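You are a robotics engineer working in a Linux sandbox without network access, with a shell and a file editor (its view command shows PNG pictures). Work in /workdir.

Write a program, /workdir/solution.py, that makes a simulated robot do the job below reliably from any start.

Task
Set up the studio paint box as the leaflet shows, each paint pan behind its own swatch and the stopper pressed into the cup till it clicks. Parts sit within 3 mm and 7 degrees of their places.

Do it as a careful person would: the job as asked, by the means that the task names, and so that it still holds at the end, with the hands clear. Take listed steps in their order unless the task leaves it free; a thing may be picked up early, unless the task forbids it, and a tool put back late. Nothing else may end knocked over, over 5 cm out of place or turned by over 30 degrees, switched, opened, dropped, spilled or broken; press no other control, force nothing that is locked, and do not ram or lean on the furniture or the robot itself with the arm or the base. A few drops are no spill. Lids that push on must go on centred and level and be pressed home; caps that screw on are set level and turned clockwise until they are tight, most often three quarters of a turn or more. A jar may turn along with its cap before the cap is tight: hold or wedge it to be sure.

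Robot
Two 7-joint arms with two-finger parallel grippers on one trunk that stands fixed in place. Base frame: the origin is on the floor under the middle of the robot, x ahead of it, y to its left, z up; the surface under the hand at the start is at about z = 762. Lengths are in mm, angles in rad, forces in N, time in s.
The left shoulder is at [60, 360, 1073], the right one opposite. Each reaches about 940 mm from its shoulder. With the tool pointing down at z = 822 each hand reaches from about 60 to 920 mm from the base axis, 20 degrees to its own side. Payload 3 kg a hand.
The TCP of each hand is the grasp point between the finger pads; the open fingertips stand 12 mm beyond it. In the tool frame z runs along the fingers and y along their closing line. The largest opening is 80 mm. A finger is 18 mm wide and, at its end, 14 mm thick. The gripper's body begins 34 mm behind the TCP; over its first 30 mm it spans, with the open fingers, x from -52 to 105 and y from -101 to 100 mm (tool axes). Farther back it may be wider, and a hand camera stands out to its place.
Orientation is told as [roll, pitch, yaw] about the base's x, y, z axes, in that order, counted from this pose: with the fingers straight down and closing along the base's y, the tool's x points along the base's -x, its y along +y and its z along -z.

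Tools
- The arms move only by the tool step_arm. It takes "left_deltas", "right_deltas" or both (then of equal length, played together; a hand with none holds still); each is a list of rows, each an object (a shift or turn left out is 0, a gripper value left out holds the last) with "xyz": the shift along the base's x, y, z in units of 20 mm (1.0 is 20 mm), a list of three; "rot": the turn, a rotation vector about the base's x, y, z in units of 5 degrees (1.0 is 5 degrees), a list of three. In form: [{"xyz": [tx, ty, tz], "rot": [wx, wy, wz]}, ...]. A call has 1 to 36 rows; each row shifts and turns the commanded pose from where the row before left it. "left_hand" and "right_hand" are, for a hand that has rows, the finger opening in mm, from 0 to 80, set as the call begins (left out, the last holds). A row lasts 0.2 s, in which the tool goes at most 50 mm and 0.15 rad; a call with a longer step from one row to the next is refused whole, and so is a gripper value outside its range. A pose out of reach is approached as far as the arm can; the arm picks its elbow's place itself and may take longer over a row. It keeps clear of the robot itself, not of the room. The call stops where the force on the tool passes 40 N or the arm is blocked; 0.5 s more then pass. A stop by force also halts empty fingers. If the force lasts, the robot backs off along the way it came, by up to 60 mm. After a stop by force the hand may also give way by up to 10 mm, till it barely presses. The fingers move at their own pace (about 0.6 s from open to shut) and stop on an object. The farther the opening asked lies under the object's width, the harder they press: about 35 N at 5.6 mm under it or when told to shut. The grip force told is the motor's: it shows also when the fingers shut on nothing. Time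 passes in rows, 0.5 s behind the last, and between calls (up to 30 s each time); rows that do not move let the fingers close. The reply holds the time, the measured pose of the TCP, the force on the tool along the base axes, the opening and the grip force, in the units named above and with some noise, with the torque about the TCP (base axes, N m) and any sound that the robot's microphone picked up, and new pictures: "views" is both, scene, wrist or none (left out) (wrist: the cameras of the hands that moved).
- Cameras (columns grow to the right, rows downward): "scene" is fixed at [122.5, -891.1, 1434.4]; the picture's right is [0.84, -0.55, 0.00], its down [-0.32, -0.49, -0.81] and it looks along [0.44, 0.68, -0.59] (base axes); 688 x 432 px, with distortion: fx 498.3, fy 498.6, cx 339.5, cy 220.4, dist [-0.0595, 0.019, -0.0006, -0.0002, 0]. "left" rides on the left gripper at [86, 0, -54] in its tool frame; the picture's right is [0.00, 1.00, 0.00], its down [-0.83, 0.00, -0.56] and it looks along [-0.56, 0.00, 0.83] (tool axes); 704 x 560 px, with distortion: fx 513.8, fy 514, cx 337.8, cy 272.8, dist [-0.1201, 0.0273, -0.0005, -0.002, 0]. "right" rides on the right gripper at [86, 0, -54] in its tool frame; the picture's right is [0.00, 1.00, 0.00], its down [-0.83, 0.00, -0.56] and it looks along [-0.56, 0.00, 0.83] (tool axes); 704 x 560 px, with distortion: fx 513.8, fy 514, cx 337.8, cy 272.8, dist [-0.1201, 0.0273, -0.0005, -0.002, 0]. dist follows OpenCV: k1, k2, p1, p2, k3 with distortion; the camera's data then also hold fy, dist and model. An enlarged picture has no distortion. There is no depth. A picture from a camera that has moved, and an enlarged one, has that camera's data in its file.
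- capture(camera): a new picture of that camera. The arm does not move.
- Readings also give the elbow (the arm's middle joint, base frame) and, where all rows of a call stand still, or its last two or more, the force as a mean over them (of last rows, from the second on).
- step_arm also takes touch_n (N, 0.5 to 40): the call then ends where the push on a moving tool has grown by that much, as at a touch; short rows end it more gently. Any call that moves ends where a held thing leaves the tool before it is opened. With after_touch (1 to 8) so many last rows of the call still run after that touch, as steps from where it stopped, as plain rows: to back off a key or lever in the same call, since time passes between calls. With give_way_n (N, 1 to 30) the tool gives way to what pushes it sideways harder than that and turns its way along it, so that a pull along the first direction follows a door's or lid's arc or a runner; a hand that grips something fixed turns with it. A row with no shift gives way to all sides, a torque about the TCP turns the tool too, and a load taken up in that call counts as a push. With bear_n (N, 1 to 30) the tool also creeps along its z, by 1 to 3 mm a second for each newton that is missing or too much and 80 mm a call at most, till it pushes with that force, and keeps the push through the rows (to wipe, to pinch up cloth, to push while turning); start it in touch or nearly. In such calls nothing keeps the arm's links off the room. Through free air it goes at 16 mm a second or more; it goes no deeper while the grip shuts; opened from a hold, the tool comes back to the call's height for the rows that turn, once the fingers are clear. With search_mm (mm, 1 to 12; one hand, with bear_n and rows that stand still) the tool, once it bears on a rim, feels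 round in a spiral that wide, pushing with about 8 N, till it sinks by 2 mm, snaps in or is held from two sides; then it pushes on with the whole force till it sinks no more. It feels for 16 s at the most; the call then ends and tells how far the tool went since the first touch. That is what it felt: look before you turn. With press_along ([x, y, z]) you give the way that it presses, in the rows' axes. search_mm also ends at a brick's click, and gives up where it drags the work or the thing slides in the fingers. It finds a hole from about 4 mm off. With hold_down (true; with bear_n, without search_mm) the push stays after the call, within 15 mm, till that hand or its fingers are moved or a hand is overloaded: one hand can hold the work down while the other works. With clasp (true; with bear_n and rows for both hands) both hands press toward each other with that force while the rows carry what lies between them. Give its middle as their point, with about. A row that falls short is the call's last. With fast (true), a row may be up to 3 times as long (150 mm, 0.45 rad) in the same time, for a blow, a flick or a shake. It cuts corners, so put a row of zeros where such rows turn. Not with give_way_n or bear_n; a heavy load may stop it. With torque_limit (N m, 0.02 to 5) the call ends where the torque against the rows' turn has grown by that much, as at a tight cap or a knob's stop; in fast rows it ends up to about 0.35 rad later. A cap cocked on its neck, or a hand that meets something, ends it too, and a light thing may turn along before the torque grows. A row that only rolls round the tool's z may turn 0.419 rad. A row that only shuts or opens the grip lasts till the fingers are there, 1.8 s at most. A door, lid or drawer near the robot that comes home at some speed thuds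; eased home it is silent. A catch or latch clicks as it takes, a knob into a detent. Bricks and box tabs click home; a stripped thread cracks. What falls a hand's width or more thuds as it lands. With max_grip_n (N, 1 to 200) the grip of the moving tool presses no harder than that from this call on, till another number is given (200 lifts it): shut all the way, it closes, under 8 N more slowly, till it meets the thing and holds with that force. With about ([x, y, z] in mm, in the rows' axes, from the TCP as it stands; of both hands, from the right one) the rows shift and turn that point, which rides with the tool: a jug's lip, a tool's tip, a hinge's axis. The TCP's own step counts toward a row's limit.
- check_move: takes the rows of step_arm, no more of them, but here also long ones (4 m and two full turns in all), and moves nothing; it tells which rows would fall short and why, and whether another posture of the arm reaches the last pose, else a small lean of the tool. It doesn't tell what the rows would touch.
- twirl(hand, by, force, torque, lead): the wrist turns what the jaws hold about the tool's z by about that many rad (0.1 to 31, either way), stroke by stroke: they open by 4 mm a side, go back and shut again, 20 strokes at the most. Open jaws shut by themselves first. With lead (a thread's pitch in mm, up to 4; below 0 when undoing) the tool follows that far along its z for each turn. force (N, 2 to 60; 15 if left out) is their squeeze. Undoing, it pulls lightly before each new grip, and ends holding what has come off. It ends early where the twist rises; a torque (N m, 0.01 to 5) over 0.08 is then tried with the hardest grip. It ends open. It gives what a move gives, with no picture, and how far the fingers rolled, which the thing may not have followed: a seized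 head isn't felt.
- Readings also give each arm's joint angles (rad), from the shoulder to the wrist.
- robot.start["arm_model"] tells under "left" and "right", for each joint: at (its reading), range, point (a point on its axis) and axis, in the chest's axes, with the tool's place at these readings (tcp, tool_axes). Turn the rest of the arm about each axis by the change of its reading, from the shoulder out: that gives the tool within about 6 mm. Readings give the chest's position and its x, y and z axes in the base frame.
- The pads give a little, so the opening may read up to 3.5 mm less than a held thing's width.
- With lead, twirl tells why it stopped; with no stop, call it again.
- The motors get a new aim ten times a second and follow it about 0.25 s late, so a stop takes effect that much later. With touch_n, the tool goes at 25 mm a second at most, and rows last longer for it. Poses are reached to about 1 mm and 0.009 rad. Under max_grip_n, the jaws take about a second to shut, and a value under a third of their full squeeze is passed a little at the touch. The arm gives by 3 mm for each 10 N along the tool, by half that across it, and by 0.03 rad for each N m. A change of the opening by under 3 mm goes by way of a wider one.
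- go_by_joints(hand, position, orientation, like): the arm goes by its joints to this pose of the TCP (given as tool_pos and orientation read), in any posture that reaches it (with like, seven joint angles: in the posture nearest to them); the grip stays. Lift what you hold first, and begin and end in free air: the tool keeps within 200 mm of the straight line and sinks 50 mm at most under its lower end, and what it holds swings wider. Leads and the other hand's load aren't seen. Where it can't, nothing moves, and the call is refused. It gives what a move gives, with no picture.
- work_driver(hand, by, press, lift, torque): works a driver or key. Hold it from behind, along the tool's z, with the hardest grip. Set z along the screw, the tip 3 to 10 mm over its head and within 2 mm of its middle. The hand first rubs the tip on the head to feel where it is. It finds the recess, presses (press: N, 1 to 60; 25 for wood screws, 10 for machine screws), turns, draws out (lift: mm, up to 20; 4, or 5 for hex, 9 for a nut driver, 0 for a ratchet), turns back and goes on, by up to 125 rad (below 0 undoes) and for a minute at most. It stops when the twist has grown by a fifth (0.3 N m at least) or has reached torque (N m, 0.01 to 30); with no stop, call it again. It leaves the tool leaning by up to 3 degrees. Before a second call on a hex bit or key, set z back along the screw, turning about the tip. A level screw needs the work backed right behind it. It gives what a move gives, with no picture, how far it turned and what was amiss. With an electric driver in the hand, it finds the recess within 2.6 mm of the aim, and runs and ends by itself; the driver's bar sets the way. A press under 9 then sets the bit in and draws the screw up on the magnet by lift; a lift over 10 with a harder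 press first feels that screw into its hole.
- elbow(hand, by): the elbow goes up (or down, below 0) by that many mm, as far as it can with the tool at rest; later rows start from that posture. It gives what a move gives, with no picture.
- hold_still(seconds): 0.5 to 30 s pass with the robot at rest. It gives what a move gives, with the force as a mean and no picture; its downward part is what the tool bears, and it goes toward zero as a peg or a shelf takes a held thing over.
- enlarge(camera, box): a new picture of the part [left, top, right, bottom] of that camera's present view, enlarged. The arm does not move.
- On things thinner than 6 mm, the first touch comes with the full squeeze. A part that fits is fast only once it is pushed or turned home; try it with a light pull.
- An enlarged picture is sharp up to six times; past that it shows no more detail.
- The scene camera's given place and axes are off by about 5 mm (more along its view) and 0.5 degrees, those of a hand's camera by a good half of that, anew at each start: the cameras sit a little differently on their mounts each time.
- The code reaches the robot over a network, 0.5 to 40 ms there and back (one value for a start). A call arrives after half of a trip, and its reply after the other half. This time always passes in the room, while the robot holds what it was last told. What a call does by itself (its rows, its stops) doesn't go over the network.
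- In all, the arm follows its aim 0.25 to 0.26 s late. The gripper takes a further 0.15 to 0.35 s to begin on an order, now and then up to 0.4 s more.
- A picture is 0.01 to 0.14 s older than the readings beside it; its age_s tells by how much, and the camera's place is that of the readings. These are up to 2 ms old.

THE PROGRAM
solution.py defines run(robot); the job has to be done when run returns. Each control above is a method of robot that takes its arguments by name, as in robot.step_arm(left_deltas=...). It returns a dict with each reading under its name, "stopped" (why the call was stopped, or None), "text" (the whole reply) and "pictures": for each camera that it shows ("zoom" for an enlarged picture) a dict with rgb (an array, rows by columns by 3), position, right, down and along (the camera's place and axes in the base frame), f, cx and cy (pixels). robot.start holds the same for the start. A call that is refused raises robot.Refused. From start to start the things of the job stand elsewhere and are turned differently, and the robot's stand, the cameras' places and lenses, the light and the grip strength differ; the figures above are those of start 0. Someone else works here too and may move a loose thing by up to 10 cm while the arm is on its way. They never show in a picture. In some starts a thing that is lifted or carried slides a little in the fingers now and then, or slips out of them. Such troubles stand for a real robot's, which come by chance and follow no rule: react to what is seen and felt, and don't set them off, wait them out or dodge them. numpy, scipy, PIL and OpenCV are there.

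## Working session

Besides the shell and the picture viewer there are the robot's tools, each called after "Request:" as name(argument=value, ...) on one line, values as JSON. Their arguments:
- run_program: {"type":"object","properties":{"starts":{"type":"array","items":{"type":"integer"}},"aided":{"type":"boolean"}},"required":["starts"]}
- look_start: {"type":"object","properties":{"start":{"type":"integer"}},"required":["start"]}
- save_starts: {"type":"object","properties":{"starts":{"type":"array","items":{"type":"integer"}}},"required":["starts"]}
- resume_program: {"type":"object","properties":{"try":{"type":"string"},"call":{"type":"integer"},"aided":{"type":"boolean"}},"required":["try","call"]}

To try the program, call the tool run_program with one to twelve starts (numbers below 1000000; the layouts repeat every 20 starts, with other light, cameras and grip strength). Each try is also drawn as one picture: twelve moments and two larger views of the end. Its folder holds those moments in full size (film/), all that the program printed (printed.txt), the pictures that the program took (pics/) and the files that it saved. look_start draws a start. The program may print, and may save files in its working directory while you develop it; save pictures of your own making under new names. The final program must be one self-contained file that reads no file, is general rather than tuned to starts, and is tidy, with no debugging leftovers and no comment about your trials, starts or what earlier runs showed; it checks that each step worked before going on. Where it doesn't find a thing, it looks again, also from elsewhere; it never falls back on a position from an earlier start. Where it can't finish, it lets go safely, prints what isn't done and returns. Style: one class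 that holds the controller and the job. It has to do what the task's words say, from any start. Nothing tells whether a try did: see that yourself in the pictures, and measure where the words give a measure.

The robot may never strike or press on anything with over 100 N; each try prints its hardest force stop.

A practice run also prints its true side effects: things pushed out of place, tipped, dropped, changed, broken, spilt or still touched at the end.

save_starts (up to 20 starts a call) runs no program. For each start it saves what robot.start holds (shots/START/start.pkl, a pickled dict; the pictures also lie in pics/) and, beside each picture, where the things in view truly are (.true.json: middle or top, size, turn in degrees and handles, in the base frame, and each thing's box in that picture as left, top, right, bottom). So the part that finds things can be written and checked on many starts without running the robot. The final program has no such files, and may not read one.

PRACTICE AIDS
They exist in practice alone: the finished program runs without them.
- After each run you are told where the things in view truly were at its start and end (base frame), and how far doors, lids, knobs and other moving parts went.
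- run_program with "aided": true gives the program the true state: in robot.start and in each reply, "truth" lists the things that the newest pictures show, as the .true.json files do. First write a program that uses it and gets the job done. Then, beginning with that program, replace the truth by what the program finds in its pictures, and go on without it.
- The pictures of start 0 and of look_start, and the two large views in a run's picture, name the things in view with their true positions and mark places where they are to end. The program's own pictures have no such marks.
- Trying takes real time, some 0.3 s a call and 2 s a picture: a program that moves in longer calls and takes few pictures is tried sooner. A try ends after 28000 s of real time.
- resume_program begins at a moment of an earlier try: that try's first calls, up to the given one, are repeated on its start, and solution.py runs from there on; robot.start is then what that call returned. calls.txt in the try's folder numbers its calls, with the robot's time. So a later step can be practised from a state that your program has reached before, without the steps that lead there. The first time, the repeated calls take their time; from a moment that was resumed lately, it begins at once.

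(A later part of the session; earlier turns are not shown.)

Request:
run_program(starts=[2,3,4,5,13,14,16,7])

```text
start 2: the program ran to its end; ended at 599 s after 401 calls; force stops 0; side effects: none; picture: runs/008_start2/film.png
truly, at the start (base frame, mm): studio paint box middle [608.0, -131.0, 781.0], turned -89.0 degrees; yellow paint pan middle [559.0, -396.0, 778.0], turned -87.0 degrees; orange paint pan middle [559.0, 116.0, 778.0], turned -92.0 degrees; red paint pan middle [625.0, 62.0, 778.0], turned -90.0 degrees; pink paint pan middle [559.0, 224.0, 778.0], turned -95.0 degrees; purple paint pan middle [559.0, -504.0, 778.0], turned -95.0 degrees; blue paint pan middle [625.0, 170.0, 778.0], turned -93.0 degrees; teal paint pan middle [559.0, 62.0, 778.0], turned -85.0 degrees; green paint pan middle [559.0, -450.0, 778.0], turned -91.0 degrees; beige paint pan middle [625.0, 116.0, 778.0], turned -86.0 degrees; brown paint pan middle [559.0, -342.0, 778.0], turned -94.0 degrees; black paint pan middle [559.0, 170.0, 778.0], turned -88.0 degrees; white paint pan middle [625.0, 224.0, 778.0], turned -89.0 degrees; mixing dish middle [655.0, -367.0, 779.0], turned -177.0 degrees; water cup middle [652.0, -433.0, 789.0], turned -90.0 degrees; studio paintbrush middle [685.0, 140.0, 782.0], turned 180.0 degrees
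truly, at the end (base frame, mm): studio paint box middle [608.0, -131.0, 781.0], turned -89.0 degrees; yellow paint pan middle [624.0, -14.0, 787.0], turned -89.0 degrees; orange paint pan middle [625.0, -46.0, 787.0], turned -89.0 degrees; red paint pan middle [625.0, -77.0, 787.0], turned -89.0 degrees; pink paint pan middle [626.0, -108.0, 787.0], turned -89.0 degrees; purple paint pan middle [627.0, -139.0, 787.0], turned -89.0 degrees; blue paint pan middle [628.0, -169.0, 787.0], turned -89.0 degrees; teal paint pan middle [560.0, -15.0, 787.0], turned -89.0 degrees; green paint pan middle [561.0, -47.0, 787.0], turned -89.0 degrees; beige paint pan middle [561.0, -78.0, 787.0], turned -89.0 degrees; brown paint pan middle [562.0, -108.0, 787.0], turned -89.0 degrees; black paint pan middle [562.0, -140.0, 787.0], turned -89.0 degrees; white paint pan middle [563.0, -171.0, 787.0], turned -89.0 degrees; mixing dish middle [560.0, -230.0, 787.0], turned -89.0 degrees; water cup middle [629.0, -228.0, 797.0], turned -74.0 degrees; studio paintbrush middle [677.0, -88.0, 798.0], turned 2.0 degrees
8 t591 r1003]   see DISH dish (560.4 -229.8 777.9 y-88.8 t0.1) s0.95/0.96 v0.91 [-0.5  0.1 -0. ] [(0.04, 'dish')]
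[388 t591 r1003]   SEAT dish True [-0.1 -0.5 -0. ]
[389 t591 r1005]   see WHITE_PAN white pan (563.3 -170.7 779.4 y0.6 t0.1) s1.00/1.00 v1.00 [-0.4  0.2  1.5] [(0.05, 'white'), (0.43, 'beige')]
[389 t591 r1005]   SEAT white pan True [-0.2 -0.4  1.5]
[390 t591 r1007]   see PAN black pan (562.9 -140.0 778.1 y0.7 t0.1) s1.00/1.00 v0.81 [-0.2 -0.1  0.2] [(0.17, 'black'), (0.75, 'brown')]
[390 t591 r1007]   SEAT black pan True [ 0.1 -0.2  0.2]
[391 t591 r1009]   see PAN brown pan (562.5 -108.2 778.3 y1.3 t0.1) s1.00/1.00 v0.80 [0.1 0.7 0.4] [(0.09, 'brown'), (0.32, 'beige')]
[391 t591 r1009]   SEAT brown pan True [-0.7  0.1  0.4]
[392 t591 r1011]   see PAN beige pan (561.4 -77.6 778.5 y1.1 t0.1) s1.00/1.00 v0.81 [-0.4  0.3  0.6] [(0.02, 'beige'), (0.36, 'yellow')]
[392 t591 r1011]   SEAT beige pan True [-0.3 -0.4  0.6]
[393 t591 r1014]   see PAN green pan (561.6 -46.6 778.5 y1.3 t0.1) s0.98/0.99 v0.81 [0.5 0.3 0.5] [(0.1, 'green'), (0.52, 'beige')]
[393 t591 r1014]   SEAT green pan True [-0.3  0.5  0.5]
[394 t591 r1016]   see PAN teal pan (560.2 -15.4 778.6 y1.1 t0.1) s1.00/1.00 v0.80 [-0.3  0.5  0.7] [(0.1, 'teal'), (0.58, 'green')]
[394 t591 r1016]   SEAT teal pan True [-0.5 -0.3  0.7]
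[395 t591 r1018]   see PAN blue pan (628.2 -169.3 778.4 y1.1 t0.1) s1.00/1.00 v0.85 [0.5 0.3 0.6] [(0.06, 'blue'), (0.41, 'purple')]
[395 t591 r1018]   SEAT blue pan True [-0.3  0.5  0.6]
[396 t591 r1020]   see PAN purple pan (627.5 -138.4 778.5 y1.4 t0.1) s1.00/1.00 v0.72 [0.4 0.2 0.6] [(0.08, 'purple'), (0.45, 'pink')]
[396 t591 r1020]   SEAT purple pan True [-0.2  0.4  0.6]
[397 t591 r1022]   see PAN pink pan (626.4 -107.8 778.6 y1.3 t0.1) s1.00/1.00 v0.73 [ 0.  -0.2  0.8] [(0.04, 'pink'), (0.4, 'beige')]
[397 t591 r1022]   SEAT pink pan True [0.2 0.  0.8]
[398 t591 r1024]   see PAN red pan (625.3 -76.8 778.6 y1.3 t0.1) s0.99/0.99 v0.73 [-0.4 -0.2  0.7] [(0.06, 'red'), (0.3, 'orange')]
[398 t591 r1024]   SEAT red pan True [ 0.2 -0.4  0.7]
[399 t591 r1026]   see PAN orange pan (625.5 -46.0 778.8 y1.2 t0.1) s1.00/1.00 v0.72 [ 0.4 -0.4  1. ] [(0.05, 'orange'), (0.32, 'yellow')]
[399 t591 r1026]   SEAT orange pan True [0.4 0.4 1. ]
[400 t591 r1028]   see PAN yellow pan (624.8 -14.2 778.9 y1.0 t0.1) s1.00/1.00 v0.72 [0.3 0.4 1. ] [(0.03, 'yellow'), (0.31, 'orange')]
[400 t591 r1028]   SEAT yellow pan True [-0.4  0.3  1. ]
The paint box is set up.
[401 t599 r1030] end

start 3: the program ran to its end; ended at 769 s after 444 calls; force stops 0; side effects: none; picture: runs/008_start3/film.png
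truly, at the start (base frame, mm): studio paint box middle [635.0, -189.0, 781.0], turned -90.0 degrees; yellow paint pan middle [609.0, -446.0, 778.0], turned -87.0 degrees; orange paint pan middle [609.0, 66.0, 778.0], turned -92.0 degrees; red paint pan middle [675.0, 12.0, 778.0], turned -90.0 degrees; pink paint pan middle [609.0, 174.0, 778.0], turned -95.0 degrees; purple paint pan middle [627.0, -548.0, 778.0], turned -128.0 degrees; blue paint pan middle [675.0, 120.0, 778.0], turned -93.0 degrees; teal paint pan middle [609.0, 12.0, 778.0], turned -85.0 degrees; green paint pan middle [609.0, -500.0, 778.0], turned -91.0 degrees; beige paint pan middle [675.0, 66.0, 778.0], turned -86.0 degrees; brown paint pan middle [609.0, -392.0, 778.0], turned -94.0 degrees; black paint pan middle [609.0, 120.0, 778.0], turned -88.0 degrees; white paint pan middle [675.0, 174.0, 778.0], turned -89.0 degrees; mixing dish middle [843.0, -560.0, 771.0], turned -94.0 degrees; water cup middle [702.0, -483.0, 789.0], turned -90.0 degrees; studio paintbrush middle [735.0, 90.0, 782.0], turned 180.0 degrees
truly, at the end (base frame, mm): studio paint box middle [635.0, -189.0, 781.0], turned -90.0 degrees; yellow paint pan middle [653.0, -73.0, 786.0], turned -90.0 degrees; orange paint pan middle [653.0, -104.0, 786.0], turned -90.0 degrees; red paint pan middle [654.0, -135.0, 786.0], turned -90.0 degrees; pink paint pan middle [653.0, -165.0, 786.0], turned -90.0 degrees; purple paint pan middle [653.0, -197.0, 786.0], turned -90.0 degrees; blue paint pan middle [653.0, -227.0, 786.0], turned -90.0 degrees; teal paint pan middle [589.0, -73.0, 785.0], turned -90.0 degrees; green paint pan middle [589.0, -103.0, 785.0], turned -90.0 degrees; beige paint pan middle [589.0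, -135.0, 785.0], turned -90.0 degrees; brown paint pan middle [589.0, -166.0, 785.0], turned -90.0 degrees; black paint pan middle [589.0, -197.0, 785.0], turned -90.0 degrees; white paint pan middle [590.0, -228.0, 785.0], turned -90.0 degrees; mixing dish middle [843.0, -560.0, 771.0], turned -94.0 degrees; water cup middle [495.0, -288.0, 779.0], turned -60.0 degrees; studio paintbrush middle [735.0, 90.0, 782.0], turned 180.0 degrees
-0.1] [(0.09, 'stopper')]
[393 t650 r1175]   plan stopper right w16 open 28/28 cost 1.5 pick (495.3 -389.6 783.8 y45.1 t0.0) put (495.4 -388.6 783.9 y45.0 t0.0) RELAY 8.7s
[400 t669 r1194]   in fingers fit (495.6 -388.1 773.6 y45.1 t2.5) s0.82 v0.37 n19 moved [-3.6 -3.   0.7] slid [ 0.4  0.2 -0.7] [-0.6 -2.4  0. ] w 14.7
[403 t674 r1201]   lowered stopper short 1.3 [-1.  -0.7] True [0.1, -0.3, -0.5]
[406 t678 r1206]   see STOPPER stopper (494.0 -389.5 758.5 y45.1 t0.2) s0.97/0.95 v0.64 [-0.4 -0.3 -1.4] [(0.08, 'stopper')]
[406 t678 r1206]   SEAT stopper False [ 103.  -159.9  -45.4]
[407 t679 r1207]   plan dish None 0.1s
[407 t679 r1215]   plan stopper right w16 open 28/28 cost 1.5 pick (494.0 -389.5 783.7 y45.1 t0.0) put (495.4 -388.6 783.9 y45.0 t0.0) RELAY 8.3s
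[409 t689 r1225]   see STOPPER stopper (494.0 -389.7 758.7 y45.1 t0.2) s0.93/0.94 v0.64 [ 0.  -0.1  0.1] [(0.09, 'stopper')]
[409 t689 r1237]   plan stopper right w16 open 28/28 cost 1.5 pick (494.0 -389.7 783.9 y45.1 t0.0) put (495.4 -388.6 783.9 y45.0 t0.0) RELAY 11.7s
[416 t710 r1267]   in fingers fit (493.4 -390.3 771.7 y44.9 t2.7) s0.84 v0.38 n19 moved [-3.9 -3.6  0.2] slid [ 1.   0.2 -0.2] [-0.  -2.4  0. ] w 14.8
[419 t716 r1277]   lowered stopper short 1.1 [0.7 0. ] True [0.7, -0.1, -0.3]
[422 t720 r1282]   see STOPPER stopper (496.2 -388.6 758.5 y45.2 t0.3) s0.97/0.97 v0.64 [ 0.1 -0.1 -1.3] [(0.07, 'stopper')]
[422 t720 r1282]   SEAT stopper False [ 102.1 -157.7  -45.4]
[423 t721 r1283]   plan dish None 0.1s
[423 t721 r1293]   plan stopper right w16 open 28/28 cost 1.5 pick (496.2 -388.6 783.7 y45.2 t0.0) put (495.4 -388.6 783.9 y45.0 t0.0) RELAY 9.9s
[425 t732 r1309]   see STOPPER stopper (496.2 -388.8 758.6 y45.2 t0.2) s0.93/0.94 v0.64 [ 0.  -0.2  0.1] [(0.08, 'stopper')]
[425 t732 r1320]   plan stopper right w16 open 28/28 cost 1.5 pick (496.2 -388.8 783.8 y45.2 t0.0) put (495.4 -388.6 783.9 y45.0 t0.0) RELAY 11.1s
[433 t754 r1356]   in fingers fit (494.5 -386.2 772.9 y45.4 t2.5) s0.80 v0.37 n19 moved [-3.  -2.5  4.4] slid [-0.4  0.2 -0.4] [-0.5 -2.6  0. ] w 14.7
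[438 t760 r1368]   settle 4 [0.1 0.8 1. ] [ 0.1  0.5 -0.3]
[439 t762 r1372]   lowered stopper short 1.2 [-0.9  1. ] True [0.4, -0.8, 0.3]
[442 t766 r1379]   see STOPPER stopper (494.8 -387.4 758.7 y44.9 t0.2) s0.97/0.96 v0.64 [ 0.3  0.1 -1.1] [(0.08, 'stopper')]
[442 t766 r1379]   SEAT stopper False [ 100.9 -159.1  -45.2]
Cannot go on: the dish cannot be put in its place
Not done: dish, cup, stopper, brush
[444 t769 r1383] end

start 4: the program ran to its end; ended at 640 s after 443 calls; force stops 0; side effects: none; picture: runs/008_start4/film.png
truly, at the start (base frame, mm): studio paint box middle [701.0, -238.0, 781.0], turned -92.0 degrees; yellow paint pan middle [659.0, -496.0, 778.0], turned -87.0 degrees; orange paint pan middle [659.0, 16.0, 778.0], turned -92.0 degrees; red paint pan middle [725.0, -38.0, 778.0], turned -90.0 degrees; pink paint pan middle [659.0, 124.0, 778.0], turned -95.0 degrees; purple paint pan middle [659.0, -604.0, 778.0], turned -95.0 degrees; blue paint pan middle [719.0, 58.0, 778.0], turned 96.0 degrees; teal paint pan middle [659.0, -38.0, 778.0], turned -85.0 degrees; green paint pan middle [659.0, -550.0, 778.0], turned -91.0 degrees; beige paint pan middle [725.0, 16.0, 778.0], turned -86.0 degrees; brown paint pan middle [666.0, -427.0, 778.0], turned 38.0 degrees; black paint pan middle [659.0, 70.0, 778.0], turned -88.0 degrees; white paint pan middle [725.0, 124.0, 778.0], turned -89.0 degrees; mixing dish middle [775.0, -429.0, 779.0], turned 1.0 degrees; water cup middle [752.0, -533.0, 789.0], turned -90.0 degrees; studio paintbrush middle [785.0, 40.0, 782.0], turned 180.0 degrees
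truly, at the end (base frame, mm): studio paint box middle [700.0, -239.0, 782.0], turned -92.0 degrees; yellow paint pan middle [721.0, -123.0, 788.0], turned -92.0 degrees; orange paint pan middle [721.0, -154.0, 788.0], turned -91.0 degrees; red paint pan middle [720.0, -185.0, 787.0], turned -92.0 degrees; pink paint pan middle [718.0, -216.0, 787.0], turned -92.0 degrees; purple paint pan middle [718.0, -247.0, 787.0], turned -92.0 degrees; blue paint pan middle [718.0, -278.0, 787.0], turned 88.0 degrees; teal paint pan middle [657.0, -122.0, 787.0], turned -92.0 degrees; green paint pan middle [657.0, -153.0, 786.0], turned -91.0 degrees; beige paint pan middle [656.0, -183.0, 786.0], turned -92.0 degrees; brown paint pan middle [655.0, -215.0, 786.0], turned 89.0 degrees; black paint pan middle [654.0, -246.0, 786.0], turned -92.0 degrees; white paint pan middle [653.0, -276.0, 785.0], turned -92.0 degrees; mixing dish middle [648.0, -336.0, 785.0], turned 89.0 degrees; water cup middle [715.0, -338.0, 797.0], turned -77.0 degrees; studio paintbrush middle [770.0, -201.0, 800.0], turned 177.0 degrees
 DISH dish (648.8 -335.4 776.1 y-91.4 t1.2) s0.94/0.96 v0.91 [ 0.5 -0.2 -0.3] [(0.08, 'dish')]
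[430 t634 r1130]   SEAT dish True [ 0.2  0.5 -0.3]
[431 t634 r1132]   see WHITE_PAN white pan (653.6 -275.6 778.3 y-2.1 t1.2) s1.00/1.00 v0.82 [-0.   0.8  1.3] [(0.05, 'white'), (0.43, 'beige')]
[431 t634 r1132]   SEAT white pan True [-0.8 -0.   1.3]
[432 t634 r1134]   see PAN black pan (654.6 -245.2 777.4 y-1.4 t1.2) s1.00/1.00 v1.00 [0.2 0.2 0.1] [(0.17, 'black'), (0.77, 'brown')]
[432 t634 r1134]   SEAT black pan True [-0.2  0.2  0.1]
[433 t634 r1136]   see PAN brown pan (655.2 -214.2 777.6 y-1.3 t1.2) s0.97/1.00 v0.81 [ 0.1  0.2 -0. ] [(0.08, 'brown'), (0.32, 'beige')]
[433 t634 r1136]   SEAT brown pan True [-0.2  0.1 -0. ]
[434 t634 r1138]   see PAN beige pan (656.5 -182.6 778.2 y-1.3 t1.2) s1.00/1.00 v0.80 [0.7 0.9 0.2] [(0.02, 'beige'), (0.36, 'yellow')]
[434 t634 r1138]   SEAT beige pan True [-0.9  0.7  0.2]
[435 t634 r1140]   see PAN green pan (657.1 -152.3 778.5 y-0.9 t1.2) s1.00/1.00 v0.80 [0.6 0.1 0.2] [(0.1, 'green'), (0.51, 'beige')]
[435 t634 r1140]   SEAT green pan True [-0.1  0.6  0.2]
[436 t634 r1142]   see PAN teal pan (657.1 -121.5 778.9 y-1.3 t1.2) s1.00/1.00 v0.80 [-0.1 -0.1  0.3] [(0.1, 'teal'), (0.59, 'green')]
[436 t634 r1142]   SEAT teal pan True [ 0.1 -0.1  0.3]
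[437 t634 r1144]   see PAN blue pan (718.2 -277.8 778.5 y-1.4 t1.2) s1.00/1.00 v0.72 [0.6 0.1 0.4] [(0.05, 'blue'), (0.43, 'purple')]
[437 t634 r1144]   SEAT blue pan True [-0.1  0.6  0.4]
[438 t634 r1146]   see PAN purple pan (719.0 -246.6 778.8 y-1.4 t1.2) s0.99/0.99 v0.85 [0.6 0.3 0.4] [(0.06, 'purple'), (0.45, 'pink')]
[438 t634 r1146]   SEAT purple pan True [-0.3  0.6  0.3]
[439 t634 r1147]   see PAN pink pan (718.9 -215.1 779.4 y-1.4 t1.2) s1.00/0.99 v0.72 [-0.1  0.8  0.6] [(0.04, 'pink'), (0.38, 'beige')]
[439 t634 r1147]   SEAT pink pan True [-0.8 -0.1  0.6]
[440 t634 r1149]   see PAN red pan (720.3 -184.5 779.5 y-1.3 t1.2) s1.00/1.00 v0.72 [0.5 0.4 0.4] [(0.08, 'red'), (0.28, 'orange')]
[440 t634 r1149]   SEAT red pan True [-0.4  0.5  0.4]
[441 t634 r1151]   see PAN orange pan (720.9 -153.2 780.1 y-1.3 t1.2) s0.99/0.99 v0.72 [0.4 0.7 0.6] [(0.05, 'orange'), (0.32, 'yellow')]
[441 t634 r1151]   SEAT orange pan True [-0.7  0.4  0.6]
[442 t634 r1153]   see PAN yellow pan (720.9 -122.8 780.4 y-1.4 t1.2) s1.00/1.00 v0.72 [-0.3  0.2  0.6] [(0.06, 'yellow'), (0.3, 'orange')]
[442 t634 r1153]   SEAT yellow pan True [-0.2 -0.3  0.6]
The paint box is set up.
[443 t640 r1155] end

start 5: the program ran to its end; ended at 819 s after 513 calls; force stops 1, the hardest at 40 N; side effects: none; picture: runs/008_start5/film.png
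truly, at the start (base frame, mm): studio paint box middle [751.0, -186.0, 781.0], turned -91.0 degrees; yellow paint pan middle [709.0, -446.0, 778.0], turned -87.0 degrees; orange paint pan middle [709.0, 66.0, 778.0], turned -92.0 degrees; red paint pan middle [775.0, 12.0, 778.0], turned -90.0 degrees; pink paint pan middle [709.0, 174.0, 778.0], turned -95.0 degrees; purple paint pan middle [709.0, -554.0, 778.0], turned -95.0 degrees; blue paint pan middle [775.0, 120.0, 778.0], turned -93.0 degrees; teal paint pan middle [709.0, 12.0, 778.0], turned -85.0 degrees; green paint pan middle [709.0, -500.0, 778.0], turned -91.0 degrees; beige paint pan middle [775.0, 66.0, 778.0], turned -86.0 degrees; brown paint pan middle [709.0, -392.0, 778.0], turned -94.0 degrees; black paint pan middle [709.0, 120.0, 778.0], turned -88.0 degrees; white paint pan middle [775.0, 174.0, 778.0], turned -89.0 degrees; mixing dish middle [807.0, -380.0, 779.0], turned -37.0 degrees; water cup middle [802.0, -483.0, 789.0], turned -90.0 degrees; studio paintbrush middle [835.0, 90.0, 782.0], turned -180.0 degrees
truly, at the end (base frame, mm): studio paint box middle [751.0, -186.0, 781.0], turned -91.0 degrees; yellow paint pan middle [772.0, -71.0, 787.0], turned -91.0 degrees; orange paint pan middle [771.0, -101.0, 787.0], turned -91.0 degrees; red paint pan middle [770.0, -132.0, 787.0], turned -91.0 degrees; pink paint pan middle [770.0, -163.0, 787.0], turned -91.0 degrees; purple paint pan middle [768.0, -194.0, 787.0], turned -91.0 degrees; blue paint pan middle [769.0, -226.0, 787.0], turned -91.0 degrees; teal paint pan middle [707.0, -69.0, 786.0], turned -91.0 degrees; green paint pan middle [707.0, -100.0, 786.0], turned -91.0 degrees; beige paint pan middle [707.0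, -130.0, 786.0], turned -91.0 degrees; brown paint pan middle [706.0, -162.0, 786.0], turned -91.0 degrees; black paint pan middle [705.0, -193.0, 786.0], turned -91.0 degrees; white paint pan middle [705.0, -224.0, 786.0], turned -91.0 degrees; mixing dish middle [699.0, -283.0, 787.0], turned 89.0 degrees; water cup middle [768.0, -284.0, 797.0], turned -77.0 degrees; studio paintbrush middle [822.0, -147.0, 798.0], turned -1.0 degrees
 DISH dish (699.3 -282.2 777.4 y-91.2 t0.2) s1.00/1.00 v0.82 [-0.1  0.2 -0.5] [(0.03, 'dish')]
[500 t812 r1324]   SEAT dish True [-0.2 -0.1 -0.5]
[501 t812 r1327]   see WHITE_PAN white pan (704.9 -223.0 778.9 y-1.3 t0.2) s0.99/0.89 v0.86 [0.4 0.5 1.1] [(0.04, 'white'), (0.44, 'beige')]
[501 t812 r1327]   SEAT white pan True [-0.5  0.4  1.1]
[502 t812 r1329]   see PAN black pan (705.8 -192.0 777.6 y-1.2 t0.1) s0.99/1.00 v0.72 [ 0.7  0.4 -0.3] [(0.13, 'black'), (0.79, 'brown')]
[502 t812 r1329]   SEAT black pan True [-0.4  0.7 -0.3]
[503 t812 r1331]   see PAN brown pan (706.3 -160.9 777.5 y-0.9 t0.1) s1.00/1.00 v0.72 [ 0.7  0.6 -0.2] [(0.11, 'brown'), (0.34, 'beige')]
[503 t812 r1331]   SEAT brown pan True [-0.6  0.7 -0.2]
[504 t812 r1333]   see PAN beige pan (706.8 -129.7 778.0 y-1.1 t0.1) s0.99/0.99 v0.72 [0.6 0.8 0.3] [(0.02, 'beige'), (0.42, 'pink')]
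[504 t812 r1333]   SEAT beige pan True [-0.8  0.6  0.3]
[505 t812 r1335]   see PAN green pan (707.3 -99.4 778.1 y-1.1 t0.1) s1.00/1.00 v0.72 [0.5 0.1 0.4] [(0.09, 'green'), (0.56, 'beige')]
[505 t812 r1335]   SEAT green pan True [-0.1  0.5  0.4]
[506 t812 r1337]   see PAN teal pan (707.2 -68.5 778.1 y-1.2 t0.1) s1.00/1.00 v0.72 [-0.1 -0.   0.5] [(0.07, 'teal'), (0.61, 'blue')]
[506 t812 r1337]   SEAT teal pan True [ 0.  -0.1  0.5]
[507 t812 r1339]   see PAN blue pan (769.2 -224.7 777.8 y-1.1 t0.2) s0.98/0.98 v0.84 [ 0.7 -0.1 -0.2] [(0.04, 'blue'), (0.38, 'purple')]
[507 t812 r1339]   SEAT blue pan True [ 0.   0.7 -0.2]
[508 t812 r1341]   see PAN purple pan (768.9 -192.9 777.7 y-0.7 t0.2) s1.00/1.00 v0.72 [-0.1  0.7 -0.3] [(0.05, 'purple'), (0.44, 'pink')]
[508 t812 r1341]   SEAT purple pan True [-0.7 -0.2 -0.3]
[509 t812 r1342]   see PAN pink pan (770.0 -162.5 778.2 y-0.9 t0.2) s0.99/0.99 v0.72 [0.4 0.1 0.3] [(0.05, 'pink'), (0.43, 'beige')]
[509 t812 r1342]   SEAT pink pan True [-0.1  0.4  0.3]
[510 t812 r1344]   see PAN red pan (770.6 -130.9 778.2 y-1.0 t0.1) s0.98/0.99 v0.72 [0.4 0.7 0.3] [(0.06, 'red'), (0.34, 'orange')]
[510 t812 r1344]   SEAT red pan True [-0.7  0.4  0.3]
[511 t812 r1346]   see PAN orange pan (770.6 -100.0 778.4 y-1.1 t0.1) s0.97/0.98 v0.72 [-0.1  0.6  0.6] [(0.05, 'orange'), (0.35, 'yellow')]
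[511 t812 r1346]   SEAT orange pan True [-0.6 -0.1  0.6]
[512 t812 r1348]   see PAN yellow pan (771.6 -70.0 778.6 y-1.0 t0.1) s0.97/0.97 v0.72 [ 0.3 -0.4  0.8] [(0.05, 'yellow'), (0.32, 'orange')]
[512 t812 r1348]   SEAT yellow pan True [0.4 0.3 0.8]
The paint box is set up.
[513 t819 r1351] end

start 13: the program ran to its end; ended at 537 s after 367 calls; force stops 0; side effects: none; picture: runs/008_start13/film.png
truly, at the start (base frame, mm): studio paint box middle [667.0, -290.0, 781.0], turned -90.0 degrees; yellow paint pan middle [609.0, -546.0, 778.0], turned -87.0 degrees; orange paint pan middle [609.0, -34.0, 778.0], turned -92.0 degrees; red paint pan middle [675.0, -88.0, 778.0], turned -90.0 degrees; pink paint pan middle [609.0, 74.0, 778.0], turned -95.0 degrees; purple paint pan middle [609.0, -654.0, 778.0], turned -95.0 degrees; blue paint pan middle [675.0, 20.0, 778.0], turned -93.0 degrees; teal paint pan middle [596.0, -82.0, 778.0], turned 63.0 degrees; green paint pan middle [609.0, -600.0, 778.0], turned -91.0 degrees; beige paint pan middle [675.0, -34.0, 778.0], turned -86.0 degrees; brown paint pan middle [608.0, -483.0, 778.0], turned 5.0 degrees; black paint pan middle [609.0, 20.0, 778.0], turned -88.0 degrees; white paint pan middle [675.0, 74.0, 778.0], turned -89.0 degrees; mixing dish middle [702.0, -505.0, 779.0], turned -90.0 degrees; water cup middle [702.0, -583.0, 789.0], turned -90.0 degrees; studio paintbrush middle [735.0, -10.0, 782.0], turned -180.0 degrees
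truly, at the end (base frame, mm): studio paint box middle [667.0, -290.0, 781.0], turned -90.0 degrees; yellow paint pan middle [685.0, -174.0, 787.0], turned -90.0 degrees; orange paint pan middle [685.0, -205.0, 787.0], turned -90.0 degrees; red paint pan middle [685.0, -236.0, 787.0], turned -90.0 degrees; pink paint pan middle [685.0, -267.0, 787.0], turned -90.0 degrees; purple paint pan middle [685.0, -298.0, 787.0], turned -90.0 degrees; blue paint pan middle [685.0, -329.0, 787.0], turned -90.0 degrees; teal paint pan middle [621.0, -174.0, 787.0], turned 90.0 degrees; green paint pan middle [621.0, -205.0, 787.0], turned -90.0 degrees; beige paint pan middle [621.0, -236.0, 787.0], turned -90.0 degrees; brown paint pan middle [621.0, -267.0, 787.0], turned 90.0 degrees; black paint pan middle [621.0, -298.0, 787.0], turned -90.0 degrees; white paint pan middle [621.0, -329.0, 787.0], turned -91.0 degrees; mixing dish middle [617.0, -388.0, 787.0], turned -90.0 degrees; water cup middle [686.0, -388.0, 797.0], turned -75.0 degrees; studio paintbrush middle [737.0, -250.0, 799.0], turned 180.0 degrees
 -0.5]
[354 t530 r936]   see DISH dish (616.7 -388.7 777.6 y-90.3 t0.1) s0.95/0.95 v0.91 [-0.4 -0.1 -0.2] [(0.04, 'dish')]
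[354 t530 r936]   SEAT dish True [ 0.1 -0.4 -0.2]
[355 t530 r938]   see WHITE_PAN white pan (621.7 -329.3 779.2 y-1.1 t0.1) s1.00/1.00 v0.82 [0.3 0.4 1.3] [(0.05, 'white'), (0.43, 'beige')]
[355 t530 r938]   SEAT white pan True [-0.4  0.3  1.3]
[356 t530 r940]   see PAN black pan (621.3 -298.2 777.9 y-0.4 t0.1) s1.00/1.00 v1.00 [-0.2  0.4 -0. ] [(0.14, 'black'), (0.8, 'brown')]
[356 t530 r940]   SEAT black pan True [-0.4 -0.2 -0. ]
[357 t530 r941]   see PAN brown pan (621.8 -267.5 778.0 y0.0 t0.1) s1.00/1.00 v0.80 [0.2 0.2 0.1] [(0.11, 'brown'), (0.33, 'beige')]
[357 t530 r941]   SEAT brown pan True [-0.2  0.2  0.1]
[358 t530 r943]   see PAN beige pan (621.6 -236.4 778.3 y0.1 t0.1) s1.00/1.00 v0.80 [-0.1  0.2  0.4] [(0.02, 'beige'), (0.36, 'yellow')]
[358 t530 r943]   SEAT beige pan True [-0.2 -0.1  0.4]
[359 t530 r945]   see PAN green pan (621.8 -205.7 778.2 y-0.6 t0.1) s1.00/1.00 v0.80 [ 0.1 -0.   0.3] [(0.13, 'green'), (0.51, 'beige')]
[359 t530 r945]   SEAT green pan True [0.  0.1 0.3]
[360 t530 r947]   see PAN teal pan (621.6 -174.8 778.4 y-0.2 t0.1) s1.00/1.00 v0.80 [-0.3 -0.2  0.4] [(0.1, 'teal'), (0.59, 'green')]
[360 t530 r947]   SEAT teal pan True [ 0.2 -0.3  0.4]
[361 t530 r949]   see PAN blue pan (685.2 -329.9 778.3 y0.0 t0.1) s1.00/0.99 v0.72 [-0.2 -0.1  0.5] [(0.07, 'blue'), (0.44, 'purple')]
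[361 t530 r949]   SEAT blue pan True [ 0.1 -0.2  0.5]
[362 t530 r950]   see PAN purple pan (685.2 -298.3 778.2 y-0.0 t0.1) s1.00/1.00 v0.84 [-0.3  0.5  0.4] [(0.07, 'purple'), (0.47, 'pink')]
[362 t530 r950]   SEAT purple pan True [-0.5 -0.3  0.4]
[363 t530 r952]   see PAN pink pan (686.0 -267.3 778.3 y-0.0 t0.1) s0.99/0.99 v0.72 [0.5 0.6 0.5] [(0.04, 'pink'), (0.39, 'beige')]
[363 t530 r952]   SEAT pink pan True [-0.6  0.5  0.5]
[364 t530 r954]   see PAN red pan (686.2 -236.8 778.4 y-0.1 t0.1) s1.00/1.00 v0.72 [0.6 0.1 0.5] [(0.07, 'red'), (0.3, 'orange')]
[364 t530 r954]   SEAT red pan True [-0.1  0.6  0.5]
[365 t530 r956]   see PAN orange pan (685.4 -205.9 778.6 y-0.3 t0.1) s0.99/0.99 v0.72 [-0.4 -0.   0.7] [(0.06, 'orange'), (0.32, 'yellow')]
[365 t530 r956]   SEAT orange pan True [ 0.  -0.4  0.7]
[366 t530 r958]   see PAN yellow pan (686.4 -174.6 778.8 y-0.1 t0.1) s1.00/0.99 v0.72 [0.5 0.3 0.9] [(0.07, 'yellow'), (0.3, 'beige')]
[366 t530 r958]   SEAT yellow pan True [-0.3  0.5  0.9]
The paint box is set up.
[367 t537 r960] end

start 14: the program ran to its end; ended at 890 s after 506 calls; force stops 0; side effects: none; picture: runs/008_start14/film.png
truly, at the start (base frame, mm): studio paint box middle [712.0, -202.0, 781.0], turned -92.0 degrees; yellow paint pan middle [659.0, -446.0, 778.0], turned -87.0 degrees; orange paint pan middle [659.0, 66.0, 778.0], turned -92.0 degrees; red paint pan middle [725.0, 12.0, 778.0], turned -90.0 degrees; pink paint pan middle [659.0, 174.0, 778.0], turned -95.0 degrees; purple paint pan middle [675.0, -554.0, 778.0], turned -1.0 degrees; blue paint pan middle [725.0, 120.0, 778.0], turned -93.0 degrees; teal paint pan middle [659.0, 12.0, 778.0], turned -85.0 degrees; green paint pan middle [659.0,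 -500.0, 778.0], turned -91.0 degrees; beige paint pan middle [725.0, 66.0, 778.0], turned -86.0 degrees; brown paint pan middle [659.0, -392.0, 778.0], turned -94.0 degrees; black paint pan middle [659.0, 120.0, 778.0], turned -88.0 degrees; white paint pan middle [725.0, 174.0, 778.0], turned -89.0 degrees; mixing dish middle [840.0, -556.0, 775.0], turned -22.0 degrees; water cup middle [752.0, -483.0, 789.0], turned -90.0 degrees; studio paintbrush middle [785.0, 90.0, 782.0], turned 180.0 degrees
truly, at the end (base frame, mm): studio paint box middle [712.0, -202.0, 781.0], turned -92.0 degrees; orange paint pan middle [734.0, -117.0, 787.0], turned -92.0 degrees; red paint pan middle [733.0, -149.0, 787.0], turned -92.0 degrees; pink paint pan middle [732.0, -180.0, 787.0], turned -92.0 degrees; purple paint pan middle [730.0, -211.0, 787.0], turned 88.0 degrees; blue paint pan middle [729.0, -242.0, 787.0], turned -92.0 degrees; teal paint pan middle [671.0, -85.0, 787.0], turned -92.0 degrees; beige paint pan middle [669.0, -146.0, 787.0], turned -92.0 degrees; brown paint pan middle [667.0, -178.0, 787.0], turned -93.0 degrees; black paint pan middle [666.0, -208.0, 787.0], turned -92.0 degrees; white paint pan middle [665.0, -239.0, 787.0], turned -93.0 degrees; mixing dish middle [840.0, -556.0, 775.0], turned -22.0 degrees; water cup middle [568.0, -297.0, 779.0], turned -62.0 degrees; studio paintbrush middle [785.0, 90.0, 782.0], turned 180.0 degrees; cup stopper middle [564.0, -396.0, 772.0], turned -79.0 degrees; water cup board middle [717.0, -473.0, 766.0], turned -90.0 degrees
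ight w16 open 28/28 cost 1.9 pick (564.0 -395.6 784.1 y42.8 t0.0) put (564.0 -396.5 785.2 y42.7 t0.0) RELAY 11.0s
[458 t798 r1302]   in fingers fit (565.0 -394.0 774.2 y42.4 t2.6) s0.87 v0.37 n19 moved [0.4 1.4 0.6] slid [-0.7  0.5 -0.3] [-0.1 -2.3 -0. ] w 14.9
[463 t804 r1313]   settle 4 [ 0.5  0.2 -0.5] [ 0.   0.1 -0.1]
[464 t807 r1317]   lowered stopper short 0.3 [1.2 0.2] True [0.8, -0.2, -0.7]
[467 t811 r1324]   see STOPPER stopper (565.9 -396.3 758.8 y42.9 t0.4) s0.96/0.96 v0.64 [ 0.8 -0.1 -1.5] [(0.07, 'stopper')]
[467 t811 r1324]   SEAT stopper False [ 101.8 -156.1  -49.2]
[468 t812 r1325]   plan dish None 0.1s
[468 t812 r1333]   plan stopper right w16 open 28/28 cost 1.9 pick (565.9 -396.3 784.0 y42.9 t0.0) put (564.0 -396.5 785.2 y42.7 t0.0) RELAY 8.0s
[470 t822 r1344]   see STOPPER stopper (565.7 -396.7 758.7 y42.9 t0.4) s0.92/0.94 v0.64 [-0.3 -0.4 -0.1] [(0.09, 'stopper')]
[470 t822 r1351]   plan stopper right w16 open 28/28 cost 1.9 pick (565.7 -396.7 783.9 y42.9 t0.0) put (564.0 -396.5 785.2 y42.7 t0.0) RELAY 6.3s
[477 t838 r1373]   in fingers fit (563.9 -395.2 776.1 y42.8 t2.5) s0.85 v0.37 n19 moved [0.  0.9 1. ] slid [ 0.3  0.5 -0.9] [-0.5 -2.3 -0. ] w 14.8
[482 t844 r1382]   settle 4 [-1.2 -0.9  0.5] [ 0.3 -0.2 -0.3]
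[483 t846 r1386]   lowered stopper short 0.2 [-0.   0.3] False [0.4, -0.9, 4.8]
[486 t850 r1395]   see STOPPER stopper (564.6 -395.8 758.8 y42.9 t0.3) s0.92/0.93 v0.64 [ 0.6  0.3 -1.4] [(0.07, 'stopper')]
[486 t850 r1395]   SEAT stopper False [ 101.3 -157.5  -49.2]
[487 t852 r1397]   plan dish None 0.1s
[487 t852 r1403]   plan stopper right w16 open 28/28 cost 1.9 pick (564.6 -395.8 784.0 y42.9 t0.0) put (564.0 -396.5 785.2 y42.7 t0.0) RELAY 6.0s
[489 t859 r1412]   see STOPPER stopper (564.5 -395.8 758.7 y42.9 t0.3) s0.93/0.95 v0.64 [-0.1  0.  -0.1] [(0.1, 'stopper')]
[489 t859 r1419]   plan stopper right w16 open 28/28 cost 1.9 pick (564.5 -395.8 783.9 y42.9 t0.0) put (564.0 -396.5 785.2 y42.7 t0.0) RELAY 6.3s
[496 t876 r1445]   in fingers fit (563.8 -395.7 775.5 y42.8 t2.2) s0.86 v0.37 n19 moved [-0.6  0.7  1.4] slid [ 0.5  0.5 -1. ] [-0.4 -2.1  0. ] w 15.0
[501 t883 r1456]   lowered stopper short 0.4 [-0.4  0.9] True [-0.2, -0.8, -0.3]
[504 t886 r1462]   see STOPPER stopper (564.0 -395.7 759.0 y42.8 t0.3) s0.93/0.93 v0.64 [ 0.4 -0.2 -1.4] [(0.07, 'stopper')]
[504 t886 r1462]   SEAT stopper False [ 101.3 -158.1  -49. ]
Cannot go on: the dish cannot be put in its place
Not done: dish, cup, stopper, brush
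[506 t890 r1466] end

start 16: the program ran to its end; ended at 550 s after 344 calls; force stops 0; side effects: none; picture: runs/008_start16/film.png
truly, at the start (base frame, mm): studio paint box middle [560.0, -146.0, 781.0], turned -89.0 degrees; yellow paint pan middle [509.0, -396.0, 778.0], turned -87.0 degrees; orange paint pan middle [509.0, 116.0, 778.0], turned -92.0 degrees; red paint pan middle [575.0, 62.0, 778.0], turned -90.0 degrees; pink paint pan middle [509.0, 224.0, 778.0], turned -95.0 degrees; purple paint pan middle [509.0, -504.0, 778.0], turned -95.0 degrees; blue paint pan middle [568.0, 164.0, 778.0], turned 175.0 degrees; teal paint pan middle [509.0, 62.0, 778.0], turned -85.0 degrees; green paint pan middle [509.0, -450.0, 778.0], turned -91.0 degrees; beige paint pan middle [575.0, 116.0, 778.0], turned -86.0 degrees; brown paint pan middle [509.0, -342.0, 778.0], turned -94.0 degrees; black paint pan middle [509.0, 170.0, 778.0], turned -88.0 degrees; white paint pan middle [577.0, 238.0, 778.0], turned -176.0 degrees; mixing dish middle [602.0, -355.0, 779.0], turned -90.0 degrees; water cup middle [602.0, -433.0, 789.0], turned -90.0 degrees; studio paintbrush middle [635.0, 140.0, 782.0], turned 180.0 degrees
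truly, at the end (base frame, mm): studio paint box middle [560.0, -146.0, 781.0], turned -89.0 degrees; yellow paint pan middle [575.0, -30.0, 787.0], turned -89.0 degrees; teal paint pan middle [512.0, -31.0, 787.0], turned -89.0 degrees; beige paint pan middle [575.0, 116.0, 778.0], turned -86.0 degrees; brown paint pan middle [509.0, -342.0, 778.0], turned -94.0 degrees; black paint pan middle [509.0, 170.0, 778.0], turned -88.0 degrees; white paint pan middle [577.0, 238.0, 778.0], turned -176.0 degrees; mixing dish middle [602.0, -355.0, 779.0], turned -90.0 degrees; water cup middle [602.0, -433.0, 789.0], turned -90.0 degrees; studio paintbrush middle [635.0, 140.0, 782.0], turned 180.0 degrees; cup stopper middle [602.0, -501.0, 782.0], turned -90.0 degrees; water cup board middle [567.0, -423.0, 766.0], turned -90.0 degrees; sponge middle [610.0, 470.0, 776.0]; watercolour set lid middle [634.0, -625.0, 779.0], turned to -0.0 degrees (shut 0.0, open 184.0); pocket watercolour set middle [635.0, -625.0, 768.0], turned -86.0 degrees; small round brush middle [664.0, 405.0, 764.0], turned 4.0 degrees
truly, parts that move: watercolour set lid turns from 0 (shut) to 184 (open) degrees: -0 at the start, -0 to -0 on the way, -0 at the end
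8 y-0.1 t0.0) s0.46/0.46 v0.97 [-1.1 -1.2  4.2] []
[316 t494 r985]   missing ['green pan']
[317 t501 r986] scan left (696.9 146.2 1010.3 y-69.9 t18.9)
[318 t501 r993]   missing ['green pan']
[319 t508 r998] scan left (559.1 293.2 1011.0 y-59.7 t19.4)
[321 t508 r1009]   see BRUSH None (684.6 358.4 771.0 y-2.9 t0.0) s0.51/0.53 v0.95 [ 2.5 -0.  -5.1] []
[322 t508 r1012]   see BRUSH None (683.8 358.2 771.9 y-3.1 t0.0) s0.47/0.50 v0.95 [ 3.1  0.4 -4.2] []
[323 t508 r1014]   see BRUSH None (684.6 358.4 771.1 y-2.8 t0.0) s0.51/0.53 v0.95 [-0.9 -0.6 -5. ] []
[323 t508 r1014]   missing ['green pan']
[325 t520 r1018] scan right (429.4 -454.0 1008.7 y38.5 t19.1)
[327 t520 r1027]   see WHITE_PAN white pan (582.8 -383.4 798.0 y-0.0 t0.0) s0.61/0.62 v1.00 [-15.2 -11.4  26.3] [(0.07, 'white'), (0.39, 'beige')]
[328 t520 r1029]   see PAN None (593.4 -374.6 781.2 y-0.2 t0.0) s0.47/0.44 v1.00 [-4.6 -2.7  9.6] []
[328 t520 r1029]   missing ['green pan']
[329 t526 r1031] scan right (597.0 -460.2 1009.4 y41.2 t19.3)
[331 t526 r1051]   see WHITE_PAN None (598.2 -380.7 789.2 y-0.2 t0.0) s0.60/0.58 v1.00 [-1.3 -9.3 17.6] []
[332 t526 r1053]   see WHITE_PAN None (791.5 -383.7 753.7 y102.4 t7.2) s0.25/0.32 v1.00 [ 12.    9.3 -17.9] []
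[333 t526 r1055]   see WHITE_PAN None (798.9 -429.5 773.4 y-0.1 t10.4) s0.22/0.37 v1.00 [6.2 4.4 1.8] []
[333 t526 r1055]   missing ['green pan']
[334 t534 r1056] scan right (698.9 -486.1 1009.3 y40.7 t19.4)
[336 t534 r1069]   see WHITE_PAN None (604.8 -375.3 771.6 y174.0 t0.0) s0.00/0.00 v0.00 [0. 0. 0.] []
[337 t534 r1071]   see WHITE_PAN None (643.3 -515.6 773.5 y89.9 t0.0) s0.50/0.49 v1.00 [-1.1  0.1  1.9] []
[338 t534 r1073]   see WHITE_PAN white pan (603.9 -344.8 786.0 y-1.6 t3.6) s0.61/0.70 v1.00 [  0.3 -10.3  14.4] [(0.15, 'white'), (0.36, 'beige')]
[339 t534 r1075]   see WHITE_PAN white pan (930.2 -566.5 762.1 y-0.4 t0.0) s0.68/0.67 v0.62 [11.1 -2.8 -9.5] [(0.14, 'white'), (0.34, 'beige')]
[339 t534 r1075]   missing ['green pan']
[340 t542 r1077] scan right (572.1 -604.2 1008.4 y26.0 t19.1)
[342 t542 r1088]   see WHITE_PAN white pan (760.8 -721.5 769.9 y178.0 t4.0) s0.64/0.80 v0.56 [ 2.2  0.  -1.7] [(0.35, 'white'), (0.64, 'beige')]
[343 t542 r1090]   see WHITE_PAN None (629.6 -524.0 786.4 y91.7 t4.3) s0.40/0.44 v1.00 [-6.5 -1.8 14.8] []
[343 t542 r1090]   missing ['green pan']
Cannot go on: the green pan cannot be put in its place
Not done: green pan, beige pan, brown pan, black pan, white pan, dish, cup, stopper, brush
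[344 t550 r1092] end

start 7: the program ran to its end; ended at 672 s after 435 calls; force stops 0; side effects: none; picture: runs/008_start7/film.png
truly, at the start (base frame, mm): studio paint box middle [714.0, -201.0, 781.0], turned -89.0 degrees; yellow paint pan middle [659.0, -446.0, 778.0], turned -87.0 degrees; orange paint pan middle [659.0, 66.0, 778.0], turned -92.0 degrees; red paint pan middle [725.0, 12.0, 778.0], turned -90.0 degrees; pink paint pan middle [659.0, 174.0, 778.0], turned -95.0 degrees; purple paint pan middle [659.0, -554.0, 778.0], turned -95.0 degrees; blue paint pan middle [725.0, 120.0, 778.0], turned -93.0 degrees; teal paint pan middle [659.0, 12.0, 778.0], turned -85.0 degrees; green paint pan middle [639.0, -502.0, 778.0], turned 172.0 degrees; beige paint pan middle [725.0, 66.0, 778.0], turned -86.0 degrees; brown paint pan middle [659.0, -392.0, 778.0], turned -94.0 degrees; black paint pan middle [659.0, 120.0, 778.0], turned -88.0 degrees; white paint pan middle [725.0, 174.0, 778.0], turned -89.0 degrees; mixing dish middle [736.0, -406.0, 779.0], turned -159.0 degrees; water cup middle [752.0, -483.0, 789.0], turned -90.0 degrees; studio paintbrush middle [785.0, 90.0, 782.0], turned 180.0 degrees
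truly, at the end (base frame, mm): studio paint box middle [714.0, -201.0, 781.0], turned -89.0 degrees; yellow paint pan middle [729.0, -85.0, 787.0], turned -89.0 degrees; orange paint pan middle [730.0, -115.0, 787.0], turned -88.0 degrees; red paint pan middle [731.0, -146.0, 787.0], turned -89.0 degrees; pink paint pan middle [731.0, -177.0, 787.0], turned -89.0 degrees; purple paint pan middle [732.0, -208.0, 787.0], turned -89.0 degrees; blue paint pan middle [733.0, -240.0, 787.0], turned -89.0 degrees; teal paint pan middle [665.0, -86.0, 787.0], turned -89.0 degrees; green paint pan middle [666.0, -117.0, 787.0], turned -89.0 degrees; beige paint pan middle [667.0, -147.0, 787.0], turned -89.0 degrees; brown paint pan middle [667.0, -179.0, 787.0], turned -89.0 degrees; black paint pan middle [667.0, -210.0, 787.0], turned -89.0 degrees; white paint pan middle [669.0, -240.0, 787.0], turned -89.0 degrees; mixing dish middle [665.0, -300.0, 787.0], turned -89.0 degrees; water cup middle [734.0, -299.0, 797.0], turned -74.0 degrees; studio paintbrush middle [783.0, -160.0, 799.0], turned -178.0 degrees
665 r1148]   see DISH dish (664.9 -300.1 777.7 y-88.9 t0.2) s0.95/0.96 v0.91 [-0.2  0.2 -0.1] [(0.05, 'dish')]
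[422 t665 r1148]   SEAT dish True [-0.2 -0.2 -0.1]
[423 t665 r1150]   see WHITE_PAN white pan (668.4 -240.3 779.3 y0.9 t0.2) s1.00/1.00 v0.82 [0.5 0.9 1.4] [(0.04, 'white'), (0.44, 'beige')]
[423 t665 r1150]   SEAT white pan True [-0.9  0.5  1.4]
[424 t665 r1152]   see PAN black pan (667.0 -210.0 778.1 y1.1 t0.2) s1.00/1.00 v1.00 [-0.2  0.2  0.2] [(0.12, 'black'), (0.81, 'brown')]
[424 t665 r1152]   SEAT black pan True [-0.2 -0.2  0.2]
[425 t665 r1154]   see PAN brown pan (666.4 -178.5 778.1 y1.1 t0.2) s0.99/1.00 v0.80 [-0.2  0.7  0.2] [(0.08, 'brown'), (0.33, 'beige')]
[425 t665 r1154]   SEAT brown pan True [-0.7 -0.1  0.2]
[426 t665 r1156]   see PAN beige pan (666.4 -147.4 778.4 y1.4 t0.2) s1.00/1.00 v0.80 [0.5 0.8 0.4] [(0.02, 'beige'), (0.36, 'yellow')]
[426 t665 r1156]   SEAT beige pan True [-0.8  0.5  0.4]
[427 t665 r1158]   see PAN green pan (665.9 -116.7 778.3 y1.3 t0.2) s1.00/1.00 v0.80 [0.7 0.5 0.3] [(0.09, 'green'), (0.52, 'beige')]
[427 t665 r1158]   SEAT green pan True [-0.5  0.7  0.3]
[428 t665 r1160]   see PAN teal pan (664.5 -86.0 778.6 y1.1 t0.2) s1.00/1.00 v0.81 [-0.2  0.3  0.6] [(0.09, 'teal'), (0.58, 'green')]
[428 t665 r1160]   SEAT teal pan True [-0.3 -0.2  0.6]
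[429 t665 r1162]   see PAN blue pan (732.5 -239.8 778.1 y1.1 t0.2) s1.00/1.00 v0.72 [0.7 0.  0.5] [(0.05, 'blue'), (0.42, 'purple')]
[429 t665 r1162]   SEAT blue pan True [-0.   0.7  0.5]
[430 t665 r1164]   see PAN purple pan (731.8 -208.0 778.2 y1.1 t0.2) s1.00/1.00 v0.85 [0.6 0.8 0.5] [(0.06, 'purple'), (0.46, 'pink')]
[430 t665 r1164]   SEAT purple pan True [-0.8  0.6  0.5]
[431 t665 r1165]   see PAN pink pan (730.3 -177.1 778.3 y1.2 t0.2) s0.99/0.98 v0.72 [-0.3  0.7  0.7] [(0.04, 'pink'), (0.39, 'beige')]
[431 t665 r1165]   SEAT pink pan True [-0.7 -0.3  0.7]
[432 t665 r1168]   see PAN red pan (730.5 -146.4 778.3 y1.0 t0.2) s1.00/1.00 v0.72 [0.6 0.4 0.6] [(0.06, 'red'), (0.3, 'orange')]
[432 t665 r1168]   SEAT red pan True [-0.4  0.6  0.6]
[433 t665 r1169]   see PAN orange pan (729.6 -115.4 778.6 y2.0 t0.2) s0.99/0.99 v0.73 [0.3 0.5 0.9] [(0.05, 'orange'), (0.32, 'yellow')]
[433 t665 r1169]   SEAT orange pan True [-0.5  0.4  0.9]
[434 t665 r1172]   see PAN yellow pan (729.1 -84.8 778.7 y1.3 t0.2) s1.00/0.99 v0.72 [0.5 0.1 0.9] [(0.05, 'yellow'), (0.3, 'orange')]
[434 t665 r1172]   SEAT yellow pan True [-0.1  0.5  0.9]
The paint box is set up.
[435 t672 r1174] end
```

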